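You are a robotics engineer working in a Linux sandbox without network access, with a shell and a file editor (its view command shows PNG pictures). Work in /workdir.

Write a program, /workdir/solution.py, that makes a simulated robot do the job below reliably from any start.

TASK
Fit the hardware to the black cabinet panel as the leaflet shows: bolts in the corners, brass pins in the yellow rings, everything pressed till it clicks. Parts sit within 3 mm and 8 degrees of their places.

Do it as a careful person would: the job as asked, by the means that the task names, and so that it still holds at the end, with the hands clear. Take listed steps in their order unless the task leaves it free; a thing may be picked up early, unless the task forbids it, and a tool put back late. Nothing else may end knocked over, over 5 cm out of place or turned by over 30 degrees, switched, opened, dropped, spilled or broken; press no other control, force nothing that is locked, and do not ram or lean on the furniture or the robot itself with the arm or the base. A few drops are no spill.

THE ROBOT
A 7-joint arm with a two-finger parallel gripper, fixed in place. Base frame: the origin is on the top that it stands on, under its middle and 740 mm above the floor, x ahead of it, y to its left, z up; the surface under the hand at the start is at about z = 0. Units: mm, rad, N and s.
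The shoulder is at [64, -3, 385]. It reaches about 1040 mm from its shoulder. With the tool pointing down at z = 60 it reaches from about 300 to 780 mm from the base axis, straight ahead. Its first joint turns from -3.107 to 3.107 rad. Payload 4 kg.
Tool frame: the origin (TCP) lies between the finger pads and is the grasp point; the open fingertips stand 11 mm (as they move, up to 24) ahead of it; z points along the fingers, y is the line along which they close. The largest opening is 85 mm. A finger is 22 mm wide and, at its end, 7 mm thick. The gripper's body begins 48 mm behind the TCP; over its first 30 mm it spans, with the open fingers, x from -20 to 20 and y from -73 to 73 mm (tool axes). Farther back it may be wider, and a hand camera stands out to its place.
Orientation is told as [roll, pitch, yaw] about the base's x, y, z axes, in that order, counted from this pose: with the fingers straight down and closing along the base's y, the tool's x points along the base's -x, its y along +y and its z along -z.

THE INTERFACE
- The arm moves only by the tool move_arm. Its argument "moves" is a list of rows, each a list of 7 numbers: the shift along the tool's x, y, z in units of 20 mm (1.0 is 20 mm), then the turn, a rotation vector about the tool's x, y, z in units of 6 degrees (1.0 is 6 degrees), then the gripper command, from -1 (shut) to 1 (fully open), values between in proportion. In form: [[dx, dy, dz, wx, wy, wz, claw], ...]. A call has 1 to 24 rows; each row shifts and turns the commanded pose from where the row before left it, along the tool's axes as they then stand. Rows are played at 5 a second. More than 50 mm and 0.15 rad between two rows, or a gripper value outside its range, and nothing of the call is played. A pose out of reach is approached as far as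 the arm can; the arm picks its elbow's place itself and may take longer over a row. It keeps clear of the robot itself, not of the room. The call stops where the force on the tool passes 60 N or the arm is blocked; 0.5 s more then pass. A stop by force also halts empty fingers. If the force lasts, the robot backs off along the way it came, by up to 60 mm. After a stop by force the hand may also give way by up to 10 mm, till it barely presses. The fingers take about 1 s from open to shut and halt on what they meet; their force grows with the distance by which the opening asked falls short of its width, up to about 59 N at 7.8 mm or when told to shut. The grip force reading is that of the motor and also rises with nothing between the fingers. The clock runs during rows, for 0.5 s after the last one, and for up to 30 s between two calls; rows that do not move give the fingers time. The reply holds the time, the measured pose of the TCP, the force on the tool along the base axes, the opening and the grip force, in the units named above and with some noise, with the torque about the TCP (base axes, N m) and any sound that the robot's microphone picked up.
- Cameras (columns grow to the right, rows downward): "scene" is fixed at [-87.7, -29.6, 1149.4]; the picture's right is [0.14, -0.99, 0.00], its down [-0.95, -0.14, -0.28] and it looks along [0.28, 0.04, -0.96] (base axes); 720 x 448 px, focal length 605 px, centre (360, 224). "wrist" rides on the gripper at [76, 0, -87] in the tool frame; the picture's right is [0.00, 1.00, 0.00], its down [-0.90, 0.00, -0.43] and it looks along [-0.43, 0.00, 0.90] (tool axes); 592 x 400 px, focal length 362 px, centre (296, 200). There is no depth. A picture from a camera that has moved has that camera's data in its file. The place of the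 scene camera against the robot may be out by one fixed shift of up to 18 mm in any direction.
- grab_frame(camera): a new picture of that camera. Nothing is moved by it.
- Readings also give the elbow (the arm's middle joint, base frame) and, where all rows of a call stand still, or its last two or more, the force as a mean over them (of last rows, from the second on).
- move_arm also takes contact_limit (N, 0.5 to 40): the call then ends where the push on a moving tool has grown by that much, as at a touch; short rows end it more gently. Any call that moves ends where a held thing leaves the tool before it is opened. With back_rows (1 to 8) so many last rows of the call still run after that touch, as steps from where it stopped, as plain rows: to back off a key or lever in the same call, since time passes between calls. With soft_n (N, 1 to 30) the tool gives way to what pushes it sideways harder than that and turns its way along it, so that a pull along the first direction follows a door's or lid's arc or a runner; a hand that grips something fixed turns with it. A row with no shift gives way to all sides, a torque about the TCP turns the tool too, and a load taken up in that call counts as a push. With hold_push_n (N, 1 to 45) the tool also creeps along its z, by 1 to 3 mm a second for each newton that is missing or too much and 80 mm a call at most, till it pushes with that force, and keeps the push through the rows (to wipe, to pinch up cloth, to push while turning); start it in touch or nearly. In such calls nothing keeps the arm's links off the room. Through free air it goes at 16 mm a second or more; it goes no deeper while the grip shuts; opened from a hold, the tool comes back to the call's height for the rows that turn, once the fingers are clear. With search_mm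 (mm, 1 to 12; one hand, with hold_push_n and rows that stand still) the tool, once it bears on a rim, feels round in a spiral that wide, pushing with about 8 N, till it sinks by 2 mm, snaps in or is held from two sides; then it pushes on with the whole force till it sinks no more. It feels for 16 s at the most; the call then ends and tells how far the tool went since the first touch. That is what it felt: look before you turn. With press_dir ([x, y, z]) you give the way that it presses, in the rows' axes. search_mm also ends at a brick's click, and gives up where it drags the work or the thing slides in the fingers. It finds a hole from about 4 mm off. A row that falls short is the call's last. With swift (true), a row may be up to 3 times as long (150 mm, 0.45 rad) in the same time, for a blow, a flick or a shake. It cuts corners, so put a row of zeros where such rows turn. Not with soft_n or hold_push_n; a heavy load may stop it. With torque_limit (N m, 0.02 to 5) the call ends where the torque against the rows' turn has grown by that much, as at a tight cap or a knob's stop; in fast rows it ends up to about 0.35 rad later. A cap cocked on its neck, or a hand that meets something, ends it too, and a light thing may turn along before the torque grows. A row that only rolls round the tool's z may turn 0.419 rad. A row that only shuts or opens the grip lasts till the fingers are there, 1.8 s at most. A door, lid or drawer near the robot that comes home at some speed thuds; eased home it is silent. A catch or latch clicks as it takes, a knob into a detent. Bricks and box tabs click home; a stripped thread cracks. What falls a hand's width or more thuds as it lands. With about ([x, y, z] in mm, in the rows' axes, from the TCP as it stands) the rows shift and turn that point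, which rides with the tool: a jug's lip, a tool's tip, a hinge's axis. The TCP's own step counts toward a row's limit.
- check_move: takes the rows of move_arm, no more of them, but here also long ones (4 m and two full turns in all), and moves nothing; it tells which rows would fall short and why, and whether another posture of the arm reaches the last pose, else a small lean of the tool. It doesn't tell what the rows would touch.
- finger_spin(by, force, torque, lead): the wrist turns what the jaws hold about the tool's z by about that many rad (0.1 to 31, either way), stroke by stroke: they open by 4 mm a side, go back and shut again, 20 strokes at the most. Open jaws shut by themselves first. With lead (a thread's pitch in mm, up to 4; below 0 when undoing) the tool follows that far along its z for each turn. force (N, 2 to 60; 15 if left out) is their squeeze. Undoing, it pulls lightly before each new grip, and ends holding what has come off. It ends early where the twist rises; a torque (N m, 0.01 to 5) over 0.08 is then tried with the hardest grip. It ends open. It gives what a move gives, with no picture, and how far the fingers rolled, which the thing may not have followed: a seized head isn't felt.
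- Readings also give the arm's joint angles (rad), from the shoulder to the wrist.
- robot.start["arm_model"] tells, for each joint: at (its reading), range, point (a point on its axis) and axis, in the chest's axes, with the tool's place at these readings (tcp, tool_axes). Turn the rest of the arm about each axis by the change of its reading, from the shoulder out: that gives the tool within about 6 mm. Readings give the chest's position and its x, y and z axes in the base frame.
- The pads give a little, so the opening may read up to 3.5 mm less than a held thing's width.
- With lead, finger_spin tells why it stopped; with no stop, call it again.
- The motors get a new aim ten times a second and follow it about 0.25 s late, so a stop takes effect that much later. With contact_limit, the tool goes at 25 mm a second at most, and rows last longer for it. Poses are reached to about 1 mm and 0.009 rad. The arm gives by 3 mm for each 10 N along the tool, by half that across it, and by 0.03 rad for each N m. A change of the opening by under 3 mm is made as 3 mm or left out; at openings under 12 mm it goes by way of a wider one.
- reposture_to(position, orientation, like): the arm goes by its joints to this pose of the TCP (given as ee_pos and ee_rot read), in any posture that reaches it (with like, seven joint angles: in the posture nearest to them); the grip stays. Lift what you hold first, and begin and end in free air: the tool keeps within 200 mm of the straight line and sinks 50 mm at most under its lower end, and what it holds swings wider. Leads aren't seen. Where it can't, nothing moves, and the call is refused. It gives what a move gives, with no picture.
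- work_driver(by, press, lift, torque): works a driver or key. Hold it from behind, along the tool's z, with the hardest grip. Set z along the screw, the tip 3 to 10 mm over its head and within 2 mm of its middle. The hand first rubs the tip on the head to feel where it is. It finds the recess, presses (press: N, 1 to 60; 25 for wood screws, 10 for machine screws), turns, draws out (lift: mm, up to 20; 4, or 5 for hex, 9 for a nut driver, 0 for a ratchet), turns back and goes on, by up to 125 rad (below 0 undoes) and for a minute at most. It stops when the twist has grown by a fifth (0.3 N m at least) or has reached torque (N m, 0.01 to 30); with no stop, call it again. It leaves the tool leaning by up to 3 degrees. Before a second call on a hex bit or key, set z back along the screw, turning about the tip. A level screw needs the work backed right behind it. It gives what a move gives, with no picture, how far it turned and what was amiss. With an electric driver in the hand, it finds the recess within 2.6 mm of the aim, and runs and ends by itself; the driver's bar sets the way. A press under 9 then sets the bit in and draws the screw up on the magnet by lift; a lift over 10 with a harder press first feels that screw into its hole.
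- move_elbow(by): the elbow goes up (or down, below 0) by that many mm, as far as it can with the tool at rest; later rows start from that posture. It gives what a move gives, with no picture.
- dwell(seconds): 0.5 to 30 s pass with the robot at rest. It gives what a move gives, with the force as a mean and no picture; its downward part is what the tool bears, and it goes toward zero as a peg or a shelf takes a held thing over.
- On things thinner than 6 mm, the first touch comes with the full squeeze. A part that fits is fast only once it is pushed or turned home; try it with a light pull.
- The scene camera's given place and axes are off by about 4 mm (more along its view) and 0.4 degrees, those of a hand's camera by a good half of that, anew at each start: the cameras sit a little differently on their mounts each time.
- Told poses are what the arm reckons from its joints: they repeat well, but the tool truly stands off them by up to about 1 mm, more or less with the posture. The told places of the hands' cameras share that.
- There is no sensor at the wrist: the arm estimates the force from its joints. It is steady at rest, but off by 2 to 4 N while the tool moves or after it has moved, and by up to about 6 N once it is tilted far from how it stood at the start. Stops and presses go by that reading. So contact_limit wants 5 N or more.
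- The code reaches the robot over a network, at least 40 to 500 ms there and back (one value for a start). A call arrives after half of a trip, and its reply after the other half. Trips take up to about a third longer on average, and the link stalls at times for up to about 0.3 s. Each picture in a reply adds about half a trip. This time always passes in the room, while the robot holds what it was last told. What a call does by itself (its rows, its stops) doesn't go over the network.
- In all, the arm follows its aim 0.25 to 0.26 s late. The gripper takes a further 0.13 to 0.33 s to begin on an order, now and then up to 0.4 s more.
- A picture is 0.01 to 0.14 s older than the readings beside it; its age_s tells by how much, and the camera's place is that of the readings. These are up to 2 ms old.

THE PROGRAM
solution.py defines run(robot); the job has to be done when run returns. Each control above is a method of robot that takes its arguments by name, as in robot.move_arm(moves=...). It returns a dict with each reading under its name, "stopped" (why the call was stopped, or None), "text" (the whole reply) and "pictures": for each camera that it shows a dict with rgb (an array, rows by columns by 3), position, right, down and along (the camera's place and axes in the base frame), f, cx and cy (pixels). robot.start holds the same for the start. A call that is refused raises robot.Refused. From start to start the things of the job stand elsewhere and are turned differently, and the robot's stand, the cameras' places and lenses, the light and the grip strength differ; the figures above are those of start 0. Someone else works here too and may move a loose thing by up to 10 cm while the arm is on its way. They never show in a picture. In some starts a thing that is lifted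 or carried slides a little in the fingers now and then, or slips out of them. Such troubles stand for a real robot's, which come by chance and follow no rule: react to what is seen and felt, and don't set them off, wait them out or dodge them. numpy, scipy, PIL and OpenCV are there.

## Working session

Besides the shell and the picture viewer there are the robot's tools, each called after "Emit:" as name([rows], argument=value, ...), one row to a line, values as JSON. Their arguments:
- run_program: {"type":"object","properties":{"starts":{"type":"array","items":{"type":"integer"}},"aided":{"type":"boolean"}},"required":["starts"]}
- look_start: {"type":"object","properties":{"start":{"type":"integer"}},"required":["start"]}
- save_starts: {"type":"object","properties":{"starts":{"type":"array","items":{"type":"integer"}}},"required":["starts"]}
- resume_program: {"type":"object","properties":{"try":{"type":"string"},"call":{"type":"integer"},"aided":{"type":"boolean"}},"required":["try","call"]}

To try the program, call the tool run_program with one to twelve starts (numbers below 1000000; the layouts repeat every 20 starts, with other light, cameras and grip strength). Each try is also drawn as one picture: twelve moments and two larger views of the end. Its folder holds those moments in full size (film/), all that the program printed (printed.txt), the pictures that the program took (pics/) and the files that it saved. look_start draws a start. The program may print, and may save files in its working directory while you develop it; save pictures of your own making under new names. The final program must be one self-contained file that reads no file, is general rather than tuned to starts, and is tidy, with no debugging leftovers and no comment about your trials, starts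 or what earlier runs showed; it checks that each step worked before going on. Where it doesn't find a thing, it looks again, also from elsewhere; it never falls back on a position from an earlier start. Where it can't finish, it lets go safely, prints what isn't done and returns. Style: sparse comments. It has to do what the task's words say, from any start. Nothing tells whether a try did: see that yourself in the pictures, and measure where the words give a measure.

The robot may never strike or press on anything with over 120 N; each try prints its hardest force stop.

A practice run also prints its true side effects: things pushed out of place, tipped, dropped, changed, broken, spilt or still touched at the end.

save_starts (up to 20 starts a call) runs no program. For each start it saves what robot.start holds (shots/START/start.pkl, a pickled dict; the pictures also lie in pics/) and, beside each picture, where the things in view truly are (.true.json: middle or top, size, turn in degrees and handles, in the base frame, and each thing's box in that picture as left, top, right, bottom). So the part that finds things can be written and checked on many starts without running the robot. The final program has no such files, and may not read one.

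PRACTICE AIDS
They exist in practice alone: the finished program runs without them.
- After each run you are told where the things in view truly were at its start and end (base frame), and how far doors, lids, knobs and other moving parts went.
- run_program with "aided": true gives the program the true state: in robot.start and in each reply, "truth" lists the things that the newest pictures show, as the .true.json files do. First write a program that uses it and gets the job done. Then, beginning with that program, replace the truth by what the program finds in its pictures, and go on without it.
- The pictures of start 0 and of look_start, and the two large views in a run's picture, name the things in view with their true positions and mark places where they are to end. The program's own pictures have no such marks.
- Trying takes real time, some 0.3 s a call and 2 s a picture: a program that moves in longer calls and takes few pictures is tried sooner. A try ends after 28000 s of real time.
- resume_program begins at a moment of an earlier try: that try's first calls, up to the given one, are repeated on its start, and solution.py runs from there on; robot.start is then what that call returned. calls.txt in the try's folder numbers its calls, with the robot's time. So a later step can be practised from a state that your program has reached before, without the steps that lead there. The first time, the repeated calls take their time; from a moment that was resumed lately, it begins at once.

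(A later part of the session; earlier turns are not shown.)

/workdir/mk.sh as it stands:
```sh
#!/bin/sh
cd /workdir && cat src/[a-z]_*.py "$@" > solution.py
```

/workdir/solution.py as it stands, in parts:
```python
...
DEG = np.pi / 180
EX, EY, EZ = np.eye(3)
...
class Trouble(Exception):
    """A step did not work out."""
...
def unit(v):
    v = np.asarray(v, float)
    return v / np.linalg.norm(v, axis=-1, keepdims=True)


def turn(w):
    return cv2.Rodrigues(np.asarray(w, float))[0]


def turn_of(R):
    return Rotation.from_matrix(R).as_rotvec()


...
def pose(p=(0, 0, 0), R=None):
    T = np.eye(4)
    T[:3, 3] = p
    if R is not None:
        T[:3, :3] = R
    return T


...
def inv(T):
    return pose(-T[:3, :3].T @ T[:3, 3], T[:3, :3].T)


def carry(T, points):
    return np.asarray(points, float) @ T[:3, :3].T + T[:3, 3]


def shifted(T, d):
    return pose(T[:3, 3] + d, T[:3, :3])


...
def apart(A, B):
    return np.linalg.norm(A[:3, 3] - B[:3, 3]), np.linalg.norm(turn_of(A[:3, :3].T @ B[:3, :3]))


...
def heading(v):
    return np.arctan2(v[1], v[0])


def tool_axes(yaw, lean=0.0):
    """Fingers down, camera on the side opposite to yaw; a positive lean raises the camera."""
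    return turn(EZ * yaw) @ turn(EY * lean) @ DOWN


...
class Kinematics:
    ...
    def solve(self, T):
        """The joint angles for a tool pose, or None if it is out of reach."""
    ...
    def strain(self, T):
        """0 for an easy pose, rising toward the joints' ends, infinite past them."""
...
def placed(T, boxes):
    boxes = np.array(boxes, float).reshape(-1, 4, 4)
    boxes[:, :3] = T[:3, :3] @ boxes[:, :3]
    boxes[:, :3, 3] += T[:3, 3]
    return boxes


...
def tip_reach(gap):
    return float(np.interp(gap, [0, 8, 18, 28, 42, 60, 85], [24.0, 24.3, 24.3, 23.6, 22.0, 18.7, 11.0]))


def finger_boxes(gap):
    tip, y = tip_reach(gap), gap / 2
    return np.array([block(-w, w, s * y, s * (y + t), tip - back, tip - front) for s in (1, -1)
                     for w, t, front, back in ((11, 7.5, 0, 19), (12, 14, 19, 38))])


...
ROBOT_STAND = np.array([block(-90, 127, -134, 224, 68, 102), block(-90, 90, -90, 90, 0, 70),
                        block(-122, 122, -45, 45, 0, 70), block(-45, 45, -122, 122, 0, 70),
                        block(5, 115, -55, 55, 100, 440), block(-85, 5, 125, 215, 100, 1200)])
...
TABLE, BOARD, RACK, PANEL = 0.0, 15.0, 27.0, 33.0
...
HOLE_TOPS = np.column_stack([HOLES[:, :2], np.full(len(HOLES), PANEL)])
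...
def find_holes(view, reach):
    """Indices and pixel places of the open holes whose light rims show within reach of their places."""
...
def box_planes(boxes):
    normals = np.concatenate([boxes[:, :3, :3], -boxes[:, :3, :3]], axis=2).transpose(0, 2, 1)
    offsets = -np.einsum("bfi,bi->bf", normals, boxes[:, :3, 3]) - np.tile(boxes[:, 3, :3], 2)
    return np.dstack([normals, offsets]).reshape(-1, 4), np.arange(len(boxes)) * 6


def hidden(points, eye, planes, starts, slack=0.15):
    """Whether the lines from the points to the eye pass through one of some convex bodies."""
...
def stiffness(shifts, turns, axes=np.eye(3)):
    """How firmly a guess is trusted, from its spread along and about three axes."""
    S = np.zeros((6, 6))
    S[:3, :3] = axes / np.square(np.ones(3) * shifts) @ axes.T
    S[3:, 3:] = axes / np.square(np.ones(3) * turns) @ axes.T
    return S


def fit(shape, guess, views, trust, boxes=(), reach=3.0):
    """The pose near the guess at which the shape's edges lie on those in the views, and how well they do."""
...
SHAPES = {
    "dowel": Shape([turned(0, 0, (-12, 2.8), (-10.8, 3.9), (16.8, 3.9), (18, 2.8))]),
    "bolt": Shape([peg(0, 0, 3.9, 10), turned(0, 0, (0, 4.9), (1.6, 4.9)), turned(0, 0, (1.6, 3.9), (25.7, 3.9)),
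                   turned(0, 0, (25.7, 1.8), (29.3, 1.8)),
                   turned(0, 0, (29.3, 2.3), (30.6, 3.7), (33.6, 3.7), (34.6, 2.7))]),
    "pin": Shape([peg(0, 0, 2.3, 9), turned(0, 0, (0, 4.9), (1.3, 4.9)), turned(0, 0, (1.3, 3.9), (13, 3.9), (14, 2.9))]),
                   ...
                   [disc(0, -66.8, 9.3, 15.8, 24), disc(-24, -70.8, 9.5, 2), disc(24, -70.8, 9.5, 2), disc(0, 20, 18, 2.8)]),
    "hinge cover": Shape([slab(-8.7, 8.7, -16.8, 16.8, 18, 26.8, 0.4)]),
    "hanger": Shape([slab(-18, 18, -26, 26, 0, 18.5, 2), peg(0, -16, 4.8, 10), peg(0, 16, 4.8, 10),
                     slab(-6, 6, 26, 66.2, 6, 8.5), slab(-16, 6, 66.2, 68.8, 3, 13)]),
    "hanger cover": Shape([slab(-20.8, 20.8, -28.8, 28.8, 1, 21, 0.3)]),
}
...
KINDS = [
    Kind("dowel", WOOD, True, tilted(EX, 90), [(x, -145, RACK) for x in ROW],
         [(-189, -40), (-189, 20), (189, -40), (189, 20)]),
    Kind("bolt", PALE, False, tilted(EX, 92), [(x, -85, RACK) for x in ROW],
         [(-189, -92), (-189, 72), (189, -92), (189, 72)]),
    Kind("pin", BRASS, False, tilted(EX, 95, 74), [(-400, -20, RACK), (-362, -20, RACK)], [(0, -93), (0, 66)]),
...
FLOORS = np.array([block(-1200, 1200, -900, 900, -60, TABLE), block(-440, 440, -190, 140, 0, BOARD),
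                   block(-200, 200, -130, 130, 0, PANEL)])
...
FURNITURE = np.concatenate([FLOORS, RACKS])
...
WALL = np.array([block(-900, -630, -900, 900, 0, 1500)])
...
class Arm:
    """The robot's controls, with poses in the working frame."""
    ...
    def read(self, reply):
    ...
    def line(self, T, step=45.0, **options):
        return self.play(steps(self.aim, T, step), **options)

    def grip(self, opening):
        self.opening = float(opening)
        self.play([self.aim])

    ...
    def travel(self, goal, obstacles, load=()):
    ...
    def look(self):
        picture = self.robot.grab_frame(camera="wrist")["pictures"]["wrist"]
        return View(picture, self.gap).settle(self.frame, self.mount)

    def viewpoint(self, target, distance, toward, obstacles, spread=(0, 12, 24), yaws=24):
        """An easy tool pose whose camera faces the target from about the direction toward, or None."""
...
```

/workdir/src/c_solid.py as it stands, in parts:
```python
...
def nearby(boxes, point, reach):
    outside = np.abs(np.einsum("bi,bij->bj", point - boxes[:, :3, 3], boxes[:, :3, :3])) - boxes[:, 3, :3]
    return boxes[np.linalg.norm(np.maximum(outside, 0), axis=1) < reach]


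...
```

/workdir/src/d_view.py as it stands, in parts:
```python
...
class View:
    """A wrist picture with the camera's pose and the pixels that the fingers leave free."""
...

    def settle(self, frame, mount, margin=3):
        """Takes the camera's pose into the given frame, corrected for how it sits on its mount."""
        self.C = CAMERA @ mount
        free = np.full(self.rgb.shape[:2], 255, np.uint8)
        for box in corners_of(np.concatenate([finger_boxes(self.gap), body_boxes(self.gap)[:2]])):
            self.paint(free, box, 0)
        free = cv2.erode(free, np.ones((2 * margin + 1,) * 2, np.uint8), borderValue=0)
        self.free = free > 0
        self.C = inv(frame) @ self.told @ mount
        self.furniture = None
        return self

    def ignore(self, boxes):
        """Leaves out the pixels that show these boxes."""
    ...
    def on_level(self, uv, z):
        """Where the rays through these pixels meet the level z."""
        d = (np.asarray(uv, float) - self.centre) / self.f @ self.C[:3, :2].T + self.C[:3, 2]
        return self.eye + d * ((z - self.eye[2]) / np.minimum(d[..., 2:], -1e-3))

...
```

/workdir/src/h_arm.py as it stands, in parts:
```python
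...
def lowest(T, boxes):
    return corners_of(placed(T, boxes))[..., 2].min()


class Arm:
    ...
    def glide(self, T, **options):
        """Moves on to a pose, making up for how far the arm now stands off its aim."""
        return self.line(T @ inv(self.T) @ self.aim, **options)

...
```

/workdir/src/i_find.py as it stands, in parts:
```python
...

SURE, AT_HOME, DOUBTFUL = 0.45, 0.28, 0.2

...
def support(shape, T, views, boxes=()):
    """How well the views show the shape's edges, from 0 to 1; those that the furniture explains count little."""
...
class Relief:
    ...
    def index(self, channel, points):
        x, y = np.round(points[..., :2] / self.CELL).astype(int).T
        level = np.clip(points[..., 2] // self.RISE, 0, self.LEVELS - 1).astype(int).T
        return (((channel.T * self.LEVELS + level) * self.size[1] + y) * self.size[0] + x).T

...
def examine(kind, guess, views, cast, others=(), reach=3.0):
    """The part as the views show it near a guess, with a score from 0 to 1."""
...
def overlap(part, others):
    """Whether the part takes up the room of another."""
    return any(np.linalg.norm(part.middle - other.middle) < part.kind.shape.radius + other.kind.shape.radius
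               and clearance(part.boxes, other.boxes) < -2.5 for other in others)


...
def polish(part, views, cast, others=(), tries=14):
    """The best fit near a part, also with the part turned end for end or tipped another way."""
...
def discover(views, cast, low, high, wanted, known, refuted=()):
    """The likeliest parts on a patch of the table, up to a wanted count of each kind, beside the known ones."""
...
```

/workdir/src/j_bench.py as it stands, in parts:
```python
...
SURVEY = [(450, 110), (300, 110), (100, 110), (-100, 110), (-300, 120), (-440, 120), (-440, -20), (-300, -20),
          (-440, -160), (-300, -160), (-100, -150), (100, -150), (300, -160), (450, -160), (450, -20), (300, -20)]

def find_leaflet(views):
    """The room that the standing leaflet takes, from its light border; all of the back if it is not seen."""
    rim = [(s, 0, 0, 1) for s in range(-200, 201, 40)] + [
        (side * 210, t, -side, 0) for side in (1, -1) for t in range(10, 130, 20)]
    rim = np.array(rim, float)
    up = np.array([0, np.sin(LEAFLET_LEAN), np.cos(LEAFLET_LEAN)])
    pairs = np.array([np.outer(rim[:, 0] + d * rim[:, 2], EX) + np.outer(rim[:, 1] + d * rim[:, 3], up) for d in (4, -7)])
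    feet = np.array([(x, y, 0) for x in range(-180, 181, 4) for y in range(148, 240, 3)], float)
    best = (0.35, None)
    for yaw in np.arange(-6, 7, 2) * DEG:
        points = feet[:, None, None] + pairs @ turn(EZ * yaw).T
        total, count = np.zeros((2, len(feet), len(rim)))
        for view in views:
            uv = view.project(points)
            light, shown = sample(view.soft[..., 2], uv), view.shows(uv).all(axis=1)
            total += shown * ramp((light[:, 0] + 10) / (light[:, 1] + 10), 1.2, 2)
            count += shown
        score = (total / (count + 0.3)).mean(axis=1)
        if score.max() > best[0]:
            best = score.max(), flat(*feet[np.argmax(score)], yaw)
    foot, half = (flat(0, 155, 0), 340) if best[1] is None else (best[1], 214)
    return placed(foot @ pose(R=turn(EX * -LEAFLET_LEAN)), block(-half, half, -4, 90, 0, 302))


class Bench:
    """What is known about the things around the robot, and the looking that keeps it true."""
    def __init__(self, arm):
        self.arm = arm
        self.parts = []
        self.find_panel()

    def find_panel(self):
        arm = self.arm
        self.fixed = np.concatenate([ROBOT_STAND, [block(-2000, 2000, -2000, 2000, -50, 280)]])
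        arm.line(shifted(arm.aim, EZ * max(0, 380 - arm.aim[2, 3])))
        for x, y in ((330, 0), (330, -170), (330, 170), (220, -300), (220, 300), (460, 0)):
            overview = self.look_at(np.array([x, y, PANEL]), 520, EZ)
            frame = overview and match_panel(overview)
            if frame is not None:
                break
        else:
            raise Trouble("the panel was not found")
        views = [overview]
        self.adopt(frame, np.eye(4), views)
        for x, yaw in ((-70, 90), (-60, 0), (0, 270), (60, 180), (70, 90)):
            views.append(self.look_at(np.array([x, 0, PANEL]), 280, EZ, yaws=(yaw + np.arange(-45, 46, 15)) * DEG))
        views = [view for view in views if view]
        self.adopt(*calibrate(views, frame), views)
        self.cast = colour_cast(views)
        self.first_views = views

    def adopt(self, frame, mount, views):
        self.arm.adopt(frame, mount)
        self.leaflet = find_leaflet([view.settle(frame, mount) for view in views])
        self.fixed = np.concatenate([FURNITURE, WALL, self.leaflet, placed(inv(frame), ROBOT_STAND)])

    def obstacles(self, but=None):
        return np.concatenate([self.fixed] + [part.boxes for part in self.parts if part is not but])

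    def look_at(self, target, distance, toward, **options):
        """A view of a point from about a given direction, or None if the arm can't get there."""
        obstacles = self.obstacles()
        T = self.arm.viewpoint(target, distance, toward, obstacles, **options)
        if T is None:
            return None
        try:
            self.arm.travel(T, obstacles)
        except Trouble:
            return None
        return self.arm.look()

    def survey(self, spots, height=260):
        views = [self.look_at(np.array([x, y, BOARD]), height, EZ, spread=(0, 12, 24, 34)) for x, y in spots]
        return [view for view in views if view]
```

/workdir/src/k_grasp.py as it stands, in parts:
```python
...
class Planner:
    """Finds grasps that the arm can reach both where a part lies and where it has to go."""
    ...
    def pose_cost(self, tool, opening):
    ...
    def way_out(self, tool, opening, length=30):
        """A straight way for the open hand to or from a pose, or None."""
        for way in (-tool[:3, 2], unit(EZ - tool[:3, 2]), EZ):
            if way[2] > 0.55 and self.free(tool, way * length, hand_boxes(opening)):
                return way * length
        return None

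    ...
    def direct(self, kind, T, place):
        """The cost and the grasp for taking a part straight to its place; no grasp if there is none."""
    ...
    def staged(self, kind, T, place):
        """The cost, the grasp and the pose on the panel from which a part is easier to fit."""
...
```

```bash
cd /workdir; python3 - <<'E'
s=open('src/j_bench.py').read()
i=s.index('    def adopt(')
s=s[:i]+'''    def adopt(self, frame, mount, views):
        self.arm.adopt(frame, mount)
        self.tall = np.concatenate([find_leaflet([view.settle(frame, mount) for view in views]),
                                    placed(inv(frame), ROBOT_STAND)])
        self.fixed = np.concatenate([FURNITURE, WALL, self.tall])

    def others(self, but=None):
        return np.concatenate([np.zeros((0, 4, 4))] + [part.boxes for part in self.parts if part is not but])

    def obstacles(self, but=None):
        return np.concatenate([self.fixed, self.others(but)])

    def loose(self, kind):
        return [part for part in self.parts if part.kind is kind and not part.fitted]

    def look_at(self, target, distance, toward, **options):
        """A view of a point from about a given direction, or None if the arm can't get there."""
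        obstacles = self.obstacles()
        T = self.arm.viewpoint(target, distance, toward, obstacles, **options)
        if T is None:
            return None
        try:
            self.arm.travel(T, obstacles)
        except Trouble:
            return None
        return self.arm.look()

    def survey(self, spots, height=260):
        self.arm.opening = 85.0
        views = [self.look_at(np.array([x, y, BOARD]), height, EZ, spread=(0, 12, 24, 34)) for x, y in spots]
        return [view.ignore(self.tall) for view in views if view]

    def close_views(self, point, distance=175, count=2):
        """Views of a point from different sides."""
        self.arm.opening = 85.0
        views, first = [], heading(self.arm.T[:3, 0])
        for azimuth in first + np.array([0, 120, -120, 60, -60, 180]) * DEG:
            toward = turn(EZ * azimuth) @ turn(EY * 27 * DEG) @ EZ
            if len(views) < count and all(unit(view.eye - point) @ toward < 0.93 for view in views):
                view = self.look_at(point, distance, toward, spread=(0, 12, 22))
                if view and not hidden(point[None], view.eye, *box_planes(self.tall))[0]:
                    views.append(view.ignore(self.tall))
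        return views

    def locate(self, part):
        """Measures from close by how a loose part lies; if it is not there, it is struck off."""
        kind, middle = part.kind, part.middle
        views = self.close_views(middle, 150 + kind.shape.radius)
        self.parts.remove(part)
        if not views:
            return False
        best = examine(kind, part.T, views, self.cast)
        if best.score < 0.6:
            best = polish(best, views, self.cast)
        if best.score < SURE or overlap(best, self.parts):
            rivals = discover(views, self.cast, middle[:2] - 55, middle[:2] + 55, {kind: 1}, self.parts)
            best = max(rivals + [best] * (not overlap(best, self.parts)), key=lambda rival: rival.score, default=None)
        if best is None or best.score < CLOSE_ENOUGH:
            self.refuted.append(part)
            return False
        part.T, part.score = best.T, best.score
        self.parts.append(part)
        return np.linalg.norm(part.middle - middle) < 25 or self.locate(part)

    def missing(self):
        counts = {kind: len(kind.places) - sum(part.kind is kind for part in self.parts) for kind in KINDS}
        return {kind: count for kind, count in counts.items() if count > 0}

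    def search(self, spots, height=260):
        """Looks for the missing parts from over the spots, and at the doubtful finds from close by."""
        views = self.survey(spots, height)
        low, high = np.min(spots, axis=0) - 120, np.max(spots, axis=0) + 120
        self.refuted = []
        for _ in range(4):
            found = discover(views, self.cast, low, high, self.missing(), self.parts, self.refuted) if views else []
            self.parts += found
            sure = [part.score > 0.52 or is_home(part) or self.locate(part) for part in found]
            if all(sure):
                break

    def search_near(self, point):
        """Looks for missing parts around a point, then all over, then all over from elsewhere."""
        x, y = np.clip(point[:2], (-430, -170), (440, 110))
        before = sum(self.missing().values())
        for spots, height in (([(x + dx, y + dy) for dx, dy in ((-60, -50), (60, -50), (60, 50), (-60, 50))], 250),
                              (SURVEY + [(-100, -20), (100, -20)], 260), (WIDE_SURVEY, 230)):
            if sum(self.missing().values()) >= before:
                self.search(spots, height)
'''
s=s.replace('''        self.parts = []
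''','''        self.parts, self.refuted = [], []
''').replace('''        self.first_views = views
''','')
s=s.replace('''

def find_leaflet''','''WIDE_SURVEY = [(x, y) for n, y in enumerate((190, 60, -70, -200, -310))
               for x in range(-490, 531, 145)[::(-1) ** n] if abs(x) > 220 or -250 < y < 150]


def is_home(part):
    return any(apart(part.T, home)[0] < 4 and part.T[2, 2] > 0.99 for home in part.kind.homes)


def find_leaflet''',1)
open('src/j_bench.py','w').write(s)
s=open('src/i_find.py').read()
s=s.replace('SURE, AT_HOME, DOUBTFUL = 0.45, 0.28, 0.2','SURE, CLOSE_ENOUGH, AT_HOME, DOUBTFUL = 0.45, 0.33, 0.28, 0.2')
open('src/i_find.py','w').write(s)
s=open('src/d_view.py').read()
s=s.replace('def settle(self, frame, mount, margin=3):','def settle(self, frame, mount):').replace('np.ones((2 * margin + 1,) * 2, np.uint8)','np.ones((7, 7) if self.gap > 70 else (3, 3), np.uint8)')
open('src/d_view.py','w').write(s)
E
cat > src/l_work.py <<'E'


# ---------------------------------------------------------------- fitting

# How far over its seat a part is when it first can touch, and the height of its top.
DEPTH = {"dowel": 12, "bolt": 10, "pin": 9, "clip": 9, "plate": 10, "hinge": 7, "hinge cover": 4.5,
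         "hanger": 10, "hanger cover": 17.5}


def slack(view, point):
    """How far the holes near a point show off their places; the arm's reckoning is out by that much."""
    found, places = find_holes(view, 2)
    weight = 1 / (1 + (np.linalg.norm(HOLE_TOPS[found] - point, axis=1) / 50) ** 4)
    return weight @ (view.on_level(places, PANEL) - HOLE_TOPS[found]) / (weight.sum() + 0.2)


class Fitter:
    def __init__(self, bench):
        self.bench, self.arm = bench, bench.arm
        self.part = self.held = self.width = None

    def planner(self, part):
        return Planner(self.arm.kin, self.bench.obstacles(part))

    @property
    def load(self):
        return placed(self.held, self.part.kind.shape.boxes)

    def check_grip(self):
        if not self.width - 4.5 < self.arm.gap < self.width + 2:
            raise Trouble("the part is not in the fingers")

    def pick(self, part, grasp):
        arm, shape = self.arm, part.kind.shape
        arm.opening = grasp.opening
        arm.travel(shifted(grasp.tool, grasp.entry), self.bench.obstacles())
        view, screens = arm.look(), nearby(FURNITURE, part.middle, 100)
        T = fit(shape, grasp.T, [view], stiffness((1.2, 1.2, 0.4), (0.01, 0.01, 0.04)), screens, 2.0)
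        seen = support(shape, T, [view], screens)
        log('pick',part.kind.name,'seen %.2f of %.2f'%(seen,part.score),'moved',T[:3,3]-grasp.T[:3,3],'%.1f deg'%(apart(T,grasp.T)[1]/DEG),view.name)
        if seen < 0.25 or apart(T, grasp.T)[0] > 3:
            raise Trouble("the part has moved")
        tool = T @ grasp.G
        if not (arm.line(shifted(tool, grasp.entry * 0.3), contact_limit=14) and arm.glide(tool, contact_limit=14)):
            arm.line(shifted(arm.T, grasp.entry))
            raise Trouble("the fingers met something")
        before = arm.T
        arm.grip(0)
        sh(arm,'gripped')
        offset = carry(inv(tool), before[:3, 3]) * (1, 0, 1)
        self.part, self.width, self.held = part, grasp.width, shifted(inv(grasp.G), -offset)
        self.check_grip()
        if not arm.line(shifted(arm.aim, EZ * 25), 9):
            raise Trouble("the part did not come up")
        self.check_grip()

    def look_in_hand(self):
        """Corrects how the part sits in the fingers; gives the view."""
        arm, shape = self.arm, self.part.kind.shape
        self.check_grip()
        view = arm.look()
        guess = arm.T @ self.held
        trust = stiffness((0.8, 0.15, 0.8), (0.004, 0.03, 0.004), arm.T[:3, :3])
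        T = fit(shape, guess, [view], trust, (), 2.5)
        log('inhand','%.2f>%.2f'%(support(shape,guess,[view]),support(shape,T,[view])),(T[:3,3]-guess[:3,3])@arm.T[:3,:3],turn_of(T[:3,:3]@guess[:3,:3].T)@arm.T[:3,:3]/DEG,view.name)
        keep(view,[(shape,guess),(shape,T)],carry(T,shape.middle))
        self.held = inv(arm.T) @ T
        return view

    def let_go(self):
        arm, part = self.arm, self.part
        part.T = arm.T @ self.held
        arm.line(arm.T)
        arm.grip(max(self.width + 7, 13))
        self.part = None
        way = self.planner(part).way_out(arm.T, arm.opening)
        arm.line(shifted(arm.aim, EZ * 30 if way is None else way))

    def put_down(self, rest):
        arm = self.arm
        arm.travel(shifted(rest, EZ * 20) @ inv(self.held), self.bench.obstacles(self.part), self.load)
        self.look_in_hand()
        arm.line(shifted(rest, EZ * 4) @ inv(self.held))
        self.push(arm.T[2, 3] - 4.5, 5)
        self.let_go()

    def push(self, floor, force, step=2.5):
        """Presses straight down till a click, a force or a height of the tool; true at a click."""
        arm = self.arm
        start, idle, clicks = arm.T, arm.force[2], arm.clicks
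        while arm.clicks == clicks and arm.T[2, 3] > floor + 0.4 and arm.force[2] - idle < force:
            drift = 0.7 * (start[:3, 3] - arm.T[:3, 3]) * (1, 1, 0)
            down = np.clip(min((force - arm.force[2] + idle) / 3, arm.T[2, 3] - floor), 1, step)
            going = arm.line(shifted(arm.aim, drift - EZ * down))
            log('    push h %.1f'%(arm.T[2,3]-floor),'aim %.1f'%(arm.aim[2,3]-floor),'F',np.round(arm.force-idle*EZ),'xy',(arm.T-start)[:2,3],'gap',arm.gap)
            if not going or arm.aim[2, 3] < floor - force / 2:
                break
        return arm.clicks > clicks

    def insert(self, place, force):
        arm, kind = self.arm, self.part.kind
        cost, seat = self.planner(self.part).seat(kind, place, inv(self.held), self.width)
        depth = DEPTH[kind.name]
        arm.travel(shifted(seat, EZ * (depth + 20)) @ inv(self.held), self.bench.obstacles(self.part), self.load)
        off = slack(self.look_in_hand(), place[:3, 3])
        log('slack',off)
        tool = shifted(seat, off) @ inv(self.held)
        for height in (depth + 9, depth + 4, depth + 1.5):
            arm.glide(shifted(tool, EZ * height))
            log('   glide',arm.T[:3,3]-tool[:3,3],'%.3f'%apart(arm.T,tool)[1],np.round(arm.force))
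        lift = max(0, PANEL + 0.5 - lowest(tool, finger_boxes(self.width)))
        log('floor lift %.1f'%lift,'lean %.0f'%(np.arccos(-tool[2,2])/DEG))
        clicked = self.push(tool[2, 3] + lift - 0.5, force, 1.5)
        self.let_go()
        return clicked

    def press(self, part, place):
        """Presses the part home with the tips of the shut fingers; true at a click."""
        arm, planner = self.arm, self.planner(part)
        top = carry(place, EZ * part.kind.shape.corners[:, 2].max())
        options = []
        for yaw, lean in itertools.product(np.arange(24) * np.pi / 12, np.array([0, 6, -6, 12, -12, 18, -18, 27, -27]) * DEG):
            R = tool_axes(yaw, lean)
            tool = pose(top - R @ (-10.5 * np.sign(lean), 0, tip_reach(0)), R)
            cost = abs(lean) * 6 + planner.pose_cost(tool, 0) + arm.kin.strain(shifted(tool, EZ * 40))
            if np.isfinite(cost):
                options.append((cost + 0.1 * np.abs(arm.kin.solve(tool) - arm.q).max(), tool))
        if not options:
            raise Trouble("the part can't be pressed")
        tool = min(options, key=lambda option: option[0])[1]
        arm.opening = 0.0
        depth = DEPTH[part.kind.name]
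        arm.travel(shifted(tool, EZ * (depth + 18)), self.bench.obstacles())
        arm.grip(0)
        for height in (depth + 7, depth + 1.5):
            arm.glide(shifted(tool, EZ * height))
        log('press lean %.0f'%(np.arccos(-tool[2,2])/DEG),arm.T[:3,3]-tool[:3,3])
        clicked = self.push(tool[2, 3] - 1.5, 50)
        arm.line(shifted(tool, EZ * 35))
        return clicked
E
cat > dev/common.py <<'E'


import pickle,time,os
np.set_printoptions(suppress=True,precision=1,linewidth=160,floatmode='fixed')
def extra(o):
    return [l for l in o['text'].split('\n') if l.split(':')[0] not in ('mean force','time','ee_pos','ee_rot','force','ft_torque','finger_gap','grip_force','joint angles','elbow','chest position','chest axes',"joints allow a turn about the tool's z of",'stops so far')]
LOG=open('log.txt','w')
def log(*a): print(*a,file=LOG,flush=True)
def sh(a,tag):
    o=a.reply
    log(tag,o['time'],np.round(a.T[:3,3],1),'err',np.round(a.T[:3,3]-a.aim[:3,3],1),round(apart(a.T,a.aim)[1],3),'F',np.round(a.force,1),'gap',o['finger_gap'],o['grip_force'],o['stopped'] or '',extra(o) or '')
COUNT=[0]; TAG=['c']
def _look(a):
    o=a.robot.grab_frame(camera='wrist'); o.update(T=a.T,gap=a.gap,q=a.q,frame=a.frame,mount=a.mount)
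    name=f'{TAG[0]}{COUNT[0]:03d}'; COUNT[0]+=1
    pickle.dump(o,open(f'{name}.pkl','wb'))
    v=View(o['pictures']['wrist'],a.gap).settle(a.frame,a.mount); v.name=name; v.truth=o.get('truth'); v.frame=a.frame; return v
Arm.look=_look
def keep(view,items,centre):
    pickle.dump(([(next(n for n,x in SHAPES.items() if x is s),T) for s,T in items],centre),open(view.name+'.ov','wb'))
_read=Arm.read
def _r(a,reply):
    _read(a,reply)
    if 'text' in reply and COUNT[0] and extra(reply): log('   !',reply['time'],np.round(a.T[:3,3],1),np.round(a.force),[e[:150] for e in extra(reply)])
    return reply
Arm.read=_r
_rep=Arm.reposture
def _p(a,T):
    log('   reposture',np.round(a.q,1),a.kin.solve(T)); _rep(a,T)
Arm.reposture=_p
NAMES={'wooden dowel':'dowel','connecting bolt':'bolt','brass shelf pin':'pin','back panel clip':'clip','cross plate':'plate','door hinge':'hinge','hinge cover':'hinge cover','wall hanger':'hanger','hanger cover':'hanger cover'}
def truth_near(view,kind,point):
    T=[(carry(inv(view.frame),t['centre']),t['tilt'],t['yaw']-heading(view.frame[:,0])/DEG) for t in view.truth or [] if NAMES.get(t['name'])==kind.name]
    return min(T,key=lambda t:np.linalg.norm(t[0]-point),default=None)
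_loc=Bench.locate
def _l(b,part):
    m,s,n=part.middle,part.score,COUNT[0]; r=_loc(b,part)
    log('locate',part.kind.name,m,'%.2f'%s,'->',r,part.middle,'%.2f'%part.score,'tilt %.0f'%(np.arccos(part.T[2,2])/DEG),'views',n,COUNT[0]-1); return r
Bench.locate=_l
E
cat > dev/x1.py <<'E'
def check(f,part,place,tag):
    b=f.bench; p=carry(place,part.kind.shape.middle)
    V=b.close_views(p,170)
    T=fit(part.kind.shape,shifted(place,EZ*(0 if tag=='clicked' else 4)),V,stiffness(3,0.1),FLOORS,4)
    t=truth_near(V[0],part.kind,p)
    log('CHECK',tag,part.kind.name,'fit',T[:3,3]-place[:3,3],'tilt %.1f'%(np.arccos(T[2,2])/DEG),'%.2f'%support(part.kind.shape,T,V,FLOORS),'truth',t and (t[0]-p,t[1],round(t[2])),V[0].name)
    for v in V: keep(v,[(part.kind.shape,T)],p)
    part.T=T
def run(robot):
    a=Arm(robot); b=Bench(a); TAG[0]='s'; b.search(SURVEY); TAG[0]='w'; f=Fitter(b)
    log('missing',[k.name for k in b.missing()])
    for kind in KINDS:
      for place in kind.places[WHICH[kind.name]]:
        log('=====',kind.name,place[:2,3])
        try:
            part=sorted(b.loose(kind),key=lambda p:-p.T[2,2] if not kind.name=='clip' else p.T[2,2])[0]
            for n in range(3):
                if not b.locate(part): raise Trouble('lost')
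                pl=f.planner(part); c,g=pl.direct(kind,part.T,place)
                c2,g2,rest=pl.staged(kind,part.T,place) if c>4.5 else (99,None,None)
                log('plan %.1f %.1f'%(c,c2))
                if c<c2+1.0: break
                if g2 is None: raise Trouble('no plan')
                f.pick(part,g2); f.put_down(rest)
            f.pick(part,g); lean=np.arccos(-g.G[2,2])
            ok=f.insert(place,25 if g.cost<3.5 else 8)
            check(f,part,place,'clicked' if ok else 'started')
            if not ok:
                ok=f.press(part,place); check(f,part,place,'clicked' if ok else 'pressed')
            part.fitted=True
        except Trouble as e:
            log('TROUBLE',e); a.grip(50); a.line(shifted(a.aim,EZ*40)); f.part=None
WHICH={k.name:slice(0,1) for k in KINDS}
E
./mk.sh dev/common.py dev/x1.py; python3 -c "import ast;ast.parse(open('solution.py').read())"
```

```text
(no output)
```

Emit:
run_program(starts=[220,225], aided=true)

```text
start 220: the program ran to its end; ended at 934 s after 580 calls; force stops 0; side effects: none; picture: runs/020_start220/film.png
truly, at the start (base frame, mm): wooden dowel middle [307.0, 508.0, 19.0], turned 25.0 degrees; wooden dowel middle [356.0, 405.0, 19.0], turned -33.0 degrees; wooden dowel middle [338.0, 363.0, 19.0], turned -30.0 degrees; connecting bolt middle [245.0, 465.0, 39.0], turned -90.0 degrees; connecting bolt middle [245.0, 420.0, 39.0], turned -90.0 degrees; connecting bolt middle [245.0, 375.0, 39.0], turned -90.0 degrees; connecting bolt middle [245.0, 330.0, 39.0], turned -90.0 degrees; brass shelf pin middle [348.0, 473.0, 20.0], turned -19.0 degrees; brass shelf pin middle [397.0, 406.0, 20.0], turned 53.0 degrees; back panel clip middle [310.0, 385.0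, 31.0], turned -90.0 degrees; back panel clip middle [345.0, 314.0, 22.0], turned -105.0 degrees; cross plate middle [185.0, -210.0, 27.0], turned -90.0 degrees; cross plate middle [169.0, -269.0, 25.0], turned -174.0 degrees; door hinge middle [272.0, -240.0, 26.0], turned 32.0 degrees; door hinge middle [290.0, -407.0, 11.0], turned 63.0 degrees; hinge cover middle [423.0, -210.0, 32.0], turned -90.0 degrees
truly, at the end (base frame, mm): wooden dowel middle [307.0, 509.0, 19.0], turned 28.0 degrees; wooden dowel middle [356.0, 406.0, 19.0], turned -33.0 degrees; wooden dowel middle [338.0, 364.0, 19.0], turned -30.0 degrees; connecting bolt middle [245.0, 465.0, 39.0], turned -90.0 degrees; connecting bolt middle [238.0, 259.0, 45.0], turned -120.0 degrees; connecting bolt middle [245.0, 375.0, 39.0], turned -90.0 degrees; connecting bolt middle [245.0, 330.0, 39.0], turned -90.0 degrees; brass shelf pin middle [355.0, 473.0, 20.0], turned -1.0 degrees; brass shelf pin middle [397.0, 407.0, 20.0], turned 54.0 degrees; back panel clip middle [310.0, 385.0, 31.0], turned -90.0 degrees; back panel clip middle [428.0, 180.0, 37.0], turned -90.0 degrees; cross plate middle [237.0, 192.0, 33.0], turned 90.0 degrees; cross plate middle [169.0, -269.0, 25.0], turned -174.0 degrees; door hinge middle [272.0, -240.0, 26.0], turned 32.0 degrees; door hinge middle [208.0, 193.0, 43.0], turned -91.0 degrees; hinge cover middle [423.0, -210.0, 32.0], turned -90.0 degrees

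start 225: the program ran to its end; ended at 711 s after 508 calls; force stops 1, the hardest at 60 N; side effects: none; picture: runs/020_start225/film.png
truly, at the start (base frame, mm): wooden dowel middle [313.0, 505.0, 19.0], turned -15.0 degrees; wooden dowel middle [438.0, 443.0, 19.0], turned -11.0 degrees; wooden dowel middle [185.0, 375.0, 30.0], turned -90.0 degrees; wooden dowel middle [312.0, 294.0, 19.0], turned -57.0 degrees; connecting bolt middle [245.0, 465.0, 39.0], turned -90.0 degrees; connecting bolt middle [245.0, 420.0, 39.0], turned -90.0 degrees; connecting bolt middle [245.0, 375.0, 39.0], turned -90.0 degrees; connecting bolt middle [245.0, 330.0, 39.0], turned -90.0 degrees; brass shelf pin middle [383.0, 418.0, 20.0], turned 69.0 degrees; brass shelf pin middle [459.0, 349.0, 20.0], turned -101.0 degrees; back panel clip middle [310.0, 385.0, 31.0], turned -90.0 degrees; back panel clip middle [349.0, 373.0, 22.0], turned -101.0 degrees; cross plate middle [185.0, -210.0, 27.0], turned -90.0 degrees; cross plate middle [145.0, -323.0, 25.0], turned 83.0 degrees; door hinge middle [263.0, -207.0, 26.0], turned -173.0 degrees; door hinge middle [276.0, -371.0, 20.0], turned 21.0 degrees
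truly, at the end (base frame, mm): connecting bolt middle [245.0, 465.0, 39.0], turned -90.0 degrees; connecting bolt middle [238.0, 259.0, 46.0], turned -150.0 degrees; connecting bolt middle [245.0, 375.0, 39.0], turned -90.0 degrees; connecting bolt middle [245.0, 330.0, 39.0], turned -90.0 degrees; back panel clip middle [310.0, 385.0, 31.0], turned -90.0 degrees; cross plate middle [185.0, -210.0, 27.0], turned -90.0 degrees; cross plate middle [237.0, 192.0, 33.0], turned -90.0 degrees; door hinge middle [208.0, 192.0, 43.0], turned -90.0 degrees; door hinge middle [276.0, -371.0, 20.0], turned 21.0 degrees; hinge cover middle [237.0, 192.0, 56.0], turned -90.0 degrees; hinge cover middle [423.0, -310.0, 32.0], turned -90.0 degrees; wall hanger middle [418.0, -65.0, 37.0], turned -90.0 degrees; hanger cover middle [396.0, -65.0, 50.0], turned 90.0 degrees; cabinet panel middle [330.0, 70.0, 24.0], turned -90.0 degrees; hardware kit board middle [305.0, 70.0, 15.0], turned -90.0 degrees; hardware leaflet middle [608.0, 83.0, 133.0], turned -90.0 degrees
```

```bash
cd /workdir; grep -v "glide\|^slack\|gripped" runs/020_start225/log.txt | awk '/push/{n++; if(n%2==0) next} {print}' | cut -c1-170 | sed 's/  */ /g' | head -150
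```

```text
 reposture [ 0.3 0.3 0.5 2.4 -0.9 0.6 1.8] [-0.1 0.3 -0.0 2.4 -0.7 0.4 1.6]
 reposture [ 1.5 0.7 1.2 2.4 -0.3 0.5 -1.4] [ 0.6 0.4 -0.0 2.4 0.7 0.7 -2.6]
 reposture [-0.2 0.6 0.5 2.3 0.2 0.6 -2.3] [-0.6 0.6 -0.0 2.2 0.5 0.7 -2.7]
locate pin [-279.0 130.3 19.7] 0.46 -> True [-279.1 130.0 19.9] 0.53 tilt 94 views 22 23
 reposture [ 0.7 0.9 -0.6 1.5 0.8 1.0 -0.8] [ 1.0 0.8 -0.0 1.5 0.2 0.8 -0.4]
locate pin [-347.9 53.8 19.7] 0.45 -> True [-348.2 54.0 19.8] 0.54 tilt 95 views 24 25
missing []
===== dowel [-189.0 -40.0]
locate dowel [-305.3 -143.6 30.1] 0.65 -> True [-305.6 -144.1 30.3] 0.61 tilt 1 views 26 27
plan 1.9 99.0
pick dowel seen 0.58 of 0.61 moved [-0.6 0.3 -0.0] 0.0 deg w028
inhand 0.66>0.65 [ 0.0 -0.0 -0.0] [ 0.0 0.4 -0.0] w029
floor lift 0.0 lean 0
 push h 12.7 aim 12.8 F [-1.0 0.0 0.0] xy [0.1 0.3] gap 7.9
 push h 11.4 aim 9.8 F [1.0 1.0 5.0] xy [-0.2 0.6] gap 7.9
 push h 9.6 aim 6.8 F [3.0 2.0 7.0] xy [-0.2 0.7] gap 7.9
 push h 8.6 aim 3.8 F [ 2.0 4.0 11.0] xy [-0.1 0.2] gap 7.9
 push h 6.5 aim 0.8 F [ 3.0 3.0 14.0] xy [0.0 0.3] gap 7.9
 push h 5.8 aim -2.2 F [ 4.0 3.0 19.0] xy [-0.1 0.3] gap 7.9
 push h 5.1 aim -4.7 F [ 4.0 3.0 24.0] xy [0.0 0.3] gap 7.9
CHECK started dowel fit [-0.8 -0.5 5.8] tilt 1.1 0.69 truth (array([-1.0, 0.9, 4.9]), 1, 0) w030
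press lean 0 [ 0.0 -0.4 13.4]
 push h 12.5 aim 12.4 F [1.0 0.0 0.0] xy [-0.5 -0.1] gap 0.0
 push h 7.6 aim 7.4 F [ 0.0 0.0 -0.0] xy [-0.6 0.5] gap 0.0
 push h 5.9 aim 2.4 F [1.0 1.0 7.0] xy [-0.3 0.2] gap 0.0
 push h 5.6 aim -2.6 F [ 2.0 -0.0 19.0] xy [-0.6 0.2] gap 0.0
 push h 4.8 aim -7.6 F [ 2.0 0.0 30.0] xy [-0.6 1.2] gap 0.0
 ! 162.9 [-188.3 -40.6 73.9] [ 0.0 -0.0 3.0] ['heard: snap', 'stopped in row 1: the force on the tool passed its limit at 60 N (the readings are from after the stop
 push h 0.4 aim 0.4 F [ 0.0 -0.0 2.0] xy [ 0.7 -0.2] gap 0.0
CHECK clicked dowel fit [-1.0 -0.1 -0.0] tilt 1.2 0.65 truth (array([-1.0, 0.9, -1.1]), 1, 0) w032
===== bolt [-189.0 -92.0]
 reposture [ 1.1 0.7 -0.6 2.2 1.4 0.8 2.6] [ 1.6 0.6 -0.0 2.2 1.2 0.5 2.8]
locate bolt [-350.4 -83.4 39.4] 0.49 -> True [-350.5 -83.5 39.3] 0.45 tilt 1 views 34 35
plan 1.4 99.0
pick bolt seen 0.60 of 0.45 moved [ 0.9 -0.2 -0.0] 0.3 deg w036
inhand 0.44>0.51 [ 0.5 -0.0 -0.0] [ 0.0 1.6 -0.0] w037
floor lift 0.0 lean 2
 push h 9.4 aim 8.8 F [-1.0 -3.0 2.0] xy [-0.2 0.1] gap 7.7
 push h 7.1 aim 5.8 F [ 0.0 -3.0 4.0] xy [-0.3 -0.1] gap 7.7
 push h 5.5 aim 2.8 F [ 1.0 -4.0 8.0] xy [-0.2 -0.3] gap 7.7
 push h 3.2 aim -0.2 F [ 0.0 -3.0 10.0] xy [-0.4 0.0] gap 7.7
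 ! 208.5 [-189.8 -91.6 63.4] [-0.0 -4.0 9.0] ['heard: snap']
CHECK clicked bolt fit [-0.3 -0.2 1.6] tilt 1.5 0.63 truth (array([-1.1, 0.9, 0.6]), 0, -60) w038
===== pin [ 0.0 -93.0]
 reposture [ 1.3 0.9 1.0 1.7 -1.0 0.9 -1.3] [ 0.8 0.7 -0.0 1.7 0.1 0.6 -2.2]
locate pin [-279.1 130.0 19.9] 0.53 -> True [-278.9 129.5 19.7] 0.55 tilt 95 views 40 41
plan inf inf
TROUBLE no plan
===== clip [-110.0 98.0]
locate clip [-303.1 20.2 22.1] 0.67 -> True [-303.4 19.7 21.8] 0.65 tilt 90 views 42 43
plan inf 2.7
 reposture [ 0.7 0.8 -0.7 1.9 1.2 0.9 0.8] [ 1.2 0.7 -0.0 1.9 0.7 0.6 1.2]
pick clip seen 0.48 of 0.65 moved [0.7 0.5 0.1] 0.1 deg w044
 reposture [-0.5 1.3 0.6 2.5 -1.3 1.7 -2.5] [-1.0 1.2 -0.0 2.4 -1.3 1.0 -2.6]
inhand 0.71>0.83 [-0.2 -0.2 0.5] [ 0.0 0.8 -0.1] w045
 push h 3.1 aim 2.9 F [-0.0 1.0 -0.0] xy [0.0 0.0] gap 27.9
 push h -0.2 aim 0.0 F [-0.0 1.0 -1.0] xy [ 0.1 -0.2] gap 27.9
locate clip [-0.2 20.0 45.0] 0.65 -> True [ 0.5 19.6 45.7] 0.80 tilt 0 views 46 47
plan 1.3 99.0
 reposture [-0.4 0.8 -1.0 2.3 1.2 0.7 1.2] [ 0.2 0.5 -0.0 2.3 -0.0 0.3 2.4]
pick clip seen 0.76 of 0.80 moved [0.3 0.7 0.1] 0.3 deg w048
 reposture [ 1.2 0.8 1.1 2.0 -1.0 1.0 -1.1] [ 0.5 0.6 -0.0 2.0 0.0 0.6 -2.0]
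inhand 0.56>0.64 [ 0.3 0.1 -0.2] [0.0 1.3 0.0] w049
floor lift 0.1 lean 1
 push h 8.1 aim 7.9 F [-0.0 0.0 0.0] xy [-0.8 0.2] gap 14.1
 push h 5.5 aim 4.9 F [-2.0 0.0 1.0] xy [-0.5 0.1] gap 14.1
 push h 3.2 aim 1.9 F [-3.0 -0.0 1.0] xy [-0.3 0.4] gap 14.1
 push h 1.9 aim -1.1 F [-3.0 1.0 4.0] xy [-0.1 0.3] gap 14.1
 push h 1.6 aim -4.1 F [-3.0 -1.0 11.0] xy [-0.1 0.4] gap 14.1
 ! 351.0 [-110.7 98.6 58.4] [-4.0 -1.0 17.0] ['heard: snap']
 push h 0.8 aim -7.1 F [-4.0 -1.0 16.0] xy [-0.8 0.3] gap 14.1
CHECK clicked clip fit [0.3 0.2 0.0] tilt 1.1 0.82 truth (array([0.5, 0.7, 0.3]), 0, 0) w050
===== plate [-122.0 -93.0]
 reposture [-0.4 1.0 0.6 1.7 0.1 1.1 -1.9] [-0.7 0.9 -0.0 1.7 0.5 1.3 -2.4]
locate plate [ 392.5 -186.8 25.5] 0.59 -> True [ 392.0 -186.7 25.4] 0.60 tilt 0 views 52 53
plan 2.3 99.0
 reposture [-1.8 0.7 -0.6 2.0 0.5 0.7 -0.8] [-1.4 0.6 -0.0 2.0 -0.1 0.7 -0.2]
pick plate seen 0.64 of 0.60 moved [-0.1 0.7 0.3] 0.9 deg w054
inhand 0.21>0.73 [-1.3 -0.2 -1.7] [-0.1 -0.6 -0.0] w055
floor lift 0.6 lean 9
 push h 10.4 aim 8.9 F [-1.0 2.0 4.0] xy [0.5 0.2] gap 40.0
 push h 6.5 aim 5.9 F [1.0 3.0 2.0] xy [ 0.3 -0.1] gap 40.0
 push h 3.6 aim 2.9 F [1.0 3.0 2.0] xy [0.2 0.1] gap 40.0
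 push h 2.4 aim -0.1 F [1.0 3.0 7.0] xy [ 0.1 -0.1] gap 40.0
 push h 2.0 aim -3.1 F [ 0.0 2.0 17.0] xy [0.0 0.0] gap 40.0
 push h 1.7 aim -6.1 F [ 1.0 1.0 26.0] xy [-0.2 -0.2] gap 40.0
 reposture [ 0.2 0.7 -0.8 2.3 0.8 0.6 0.3] [ 0.7 0.5 -0.0 2.3 -0.1 0.4 1.2]
CHECK started plate fit [-0.1 -0.3 1.9] tilt 0.6 0.62 truth (array([-1.1, -0.3, 0.6]), 0, 0) w056
press lean 6 [ 0.4 -0.7 12.0]
 push h 8.0 aim 8.1 F [ 1.0 -0.0 0.0] xy [-0.6 0.4] gap 0.0
 push h 2.8 aim 3.1 F [ 1.0 -0.0 0.0] xy [-0.5 0.3] gap 0.0
 push h 2.1 aim -1.7 F [ 1.0 1.0 11.0] xy [-0.2 0.6] gap 0.0
 push h 1.9 aim -5.8 F [ 3.0 2.0 22.0] xy [-0.3 0.5] gap 0.0
 push h 1.6 aim -9.6 F [ 2.0 1.0 30.0] xy [-0.4 0.1] gap 0.0
 ! 445.2 [-115.0 -97.4 67.7] [ 2.0 1.0 34.0] ['heard: snap']
CHECK clicked plate fit [-0.2 0.1 0.8] tilt 0.9 0.63 truth (array([-1.1, 0.7, -0.4]), 0, 0) w058
===== hinge [-122.0 -93.0]
 reposture [-0.3 0.6 0.8 2.4 -1.1 0.5 -0.4] [-0.9 0.5 -0.0 2.4 -0.1 0.3 -1.4]
locate hinge [276.5 -67.4 26.0] 0.59 -> True [276.1 -67.6 25.8] 0.64 tilt 5 views 60 61
plan 1.8 99.0
pick hinge seen 0.73 of 0.64 moved [-0.9 0.4 -0.4] 0.3 deg w062
inhand 0.46>0.72 [-0.2 -0.2 0.0] [-0.1 0.6 -0.1] w063
floor lift 0.0 lean 11
 push h 7.4 aim 7.3 F [ 0.0 0.0 -0.0] xy [-0.3 -0.3] gap 18.0
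 push h 5.3 aim 4.3 F [-2.0 -1.0 2.0] xy [ 0.2 -0.2] gap 18.0
 push h 5.2 aim 1.3 F [-2.0 -3.0 9.0] xy [ 0.1 -0.2] gap 18.0
 push h 1.6 aim -1.7 F [-3.0 -4.0 10.0] xy [-0.0 -0.8] gap 18.0
 push h 1.4 aim -4.7 F [-4.0 -6.0 19.0] xy [ 0.1 -0.7] gap 18.0
 ! 496.6 [-122.6 -89.4 64.4] [-4.0 -9.0 22.0] ['heard: snap']
 push h 0.5 aim -7.1 F [-4.0 -9.0 23.0] xy [-0.3 -0.7] gap 18.0
 reposture [ 0.3 0.7 -0.9 2.3 0.9 0.7 0.5] [ 0.9 0.5 -0.0 2.4 -0.0 0.4 1.5]
CHECK clicked hinge fit [-0.4 0.5 2.0] tilt 0.8 0.55 truth (array([-1.2, 0.9, 0.1]), 0, 0) w064
===== hinge cover [-122.0 -93.0]
locate hinge cover [280.2 91.8 31.6] 0.47 -> True [280.3 91.5 32.8] 0.63 tilt 1 views 66 67
plan 2.0 99.0
 reposture [-0.1 0.8 0.6 1.8 -0.4 0.8 0.9] [-0.5 0.7 -0.0 1.8 0.1 0.8 0.4]
pick hinge cover seen 0.66 of 0.63 moved [-0.4 0.5 -0.2] 0.3 deg w068
inhand 0.43>0.58 [-0.1 -0.2 -0.1] [ 0.0 0.5 -0.1] w069
floor lift 0.0 lean 11
 push h 3.9 aim 3.8 F [ 1.0 1.0 -1.0] xy [0.2 0.1] gap 18.0
 push h 3.3 aim 0.8 F [4.0 2.0 8.0] xy [0.1 0.4] gap 18.0
 push h 3.2 aim -2.2 F [ 4.0 2.0 13.0] xy [0.1 0.3] gap 18.0
 ! 547.0 [-122.9 -89.3 79.3] [ 5.0 0.0 21.0] ['heard: snap']
 push h 2.0 aim -5.2 F [ 5.0 0.0 20.0] xy [ 0.1 -0.1] gap 18.0
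 reposture [ 0.4 0.6 -0.6 2.3 0.6 0.6 0.9] [ 0.8 0.5 -0.0 2.3 0.0 0.5 1.5]
CHECK clicked hinge cover fit [1.6 0.1 1.0] tilt 4.1 0.72 truth (array([-1.1, 0.7, 0.5]), 0, 0) w070
===== hanger [135.0 66.0]
 reposture [ 0.6 0.9 -0.6 2.3 -0.5 -0.9 0.1] [ 1.0 0.8 -0.0 2.3 -0.2 -0.8 -0.5]
locate hanger [-429.1 86.8 29.4] 0.62 -> True [-428.4 86.6 29.3] 0.67 tilt 0 views 72 73
plan 1.3 99.0
pick hanger seen 0.74 of 0.67 moved [-0.3 -0.2 0.3] 0.6 deg w074
inhand 0.48>0.74 [ 0.9 -0.1 -0.9] [-0.0 0.8 -0.4] w075
floor lift 0.6 lean 1
 push h 9.9 aim 8.5 F [1.0 1.0 3.0] xy [0.3 0.3] gap 36.1
 push h 5.8 aim 5.5 F [2.0 1.0 0.0] xy [0.7 0.1] gap 36.1
 push h 2.3 aim 2.5 F [3.0 2.0 1.0] xy [ 0.2 -0.1] gap 36.1
 push h 1.8 aim -0.5 F [3.0 0.0 8.0] xy [ 0.1 -0.1] gap 36.1
 push h 1.8 aim -3.5 F [ 3.0 -0.0 13.0] xy [-0.1 0.2] gap 36.1
 push h 1.7 aim -6.5 F [ 3.0 -1.0 21.0] xy [-0.1 0.2] gap 36.1
CHECK started hanger fit [-0.1 -1.5 1.9] tilt 1.2 0.66 truth (array([-0.5, -0.5, 0.6]), 0, 0) w076
press lean 0 [ 0.6 0.5 11.1]
 push h 10.1 aim 10.2 F [ 0.0 -0.0 -0.0] xy [0.0 0.4] gap 0.0
 push h 4.7 aim 5.2 F [-0.0 0.0 1.0] xy [0.4 0.1] gap 0.0
 push h 2.0 aim 0.5 F [-1.0 0.0 5.0] xy [0.0 0.4] gap 0.0
 push h 1.9 aim -3.3 F [-2.0 -1.0 16.0] xy [0.0 0.6] gap 0.0
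 push h 1.8 aim -7.0 F [-3.0 -0.0 23.0] xy [0.0 0.7] gap 0.0
 ! 619.9 [135.5 66.8 74.6] [-2.0 -0.0 31.0] ['heard: snap']
 push h 0.6 aim -10.5 F [-2.0 -0.0 32.0] xy [-0.1 0.3] gap 0.0
CHECK clicked hanger fit [ 0.1 -1.1 0.8] tilt 0.7 0.72 truth (array([-0.5, -0.5, -0.4]), 0, 0) w078
===== hanger cover [135.0 66.0]
```

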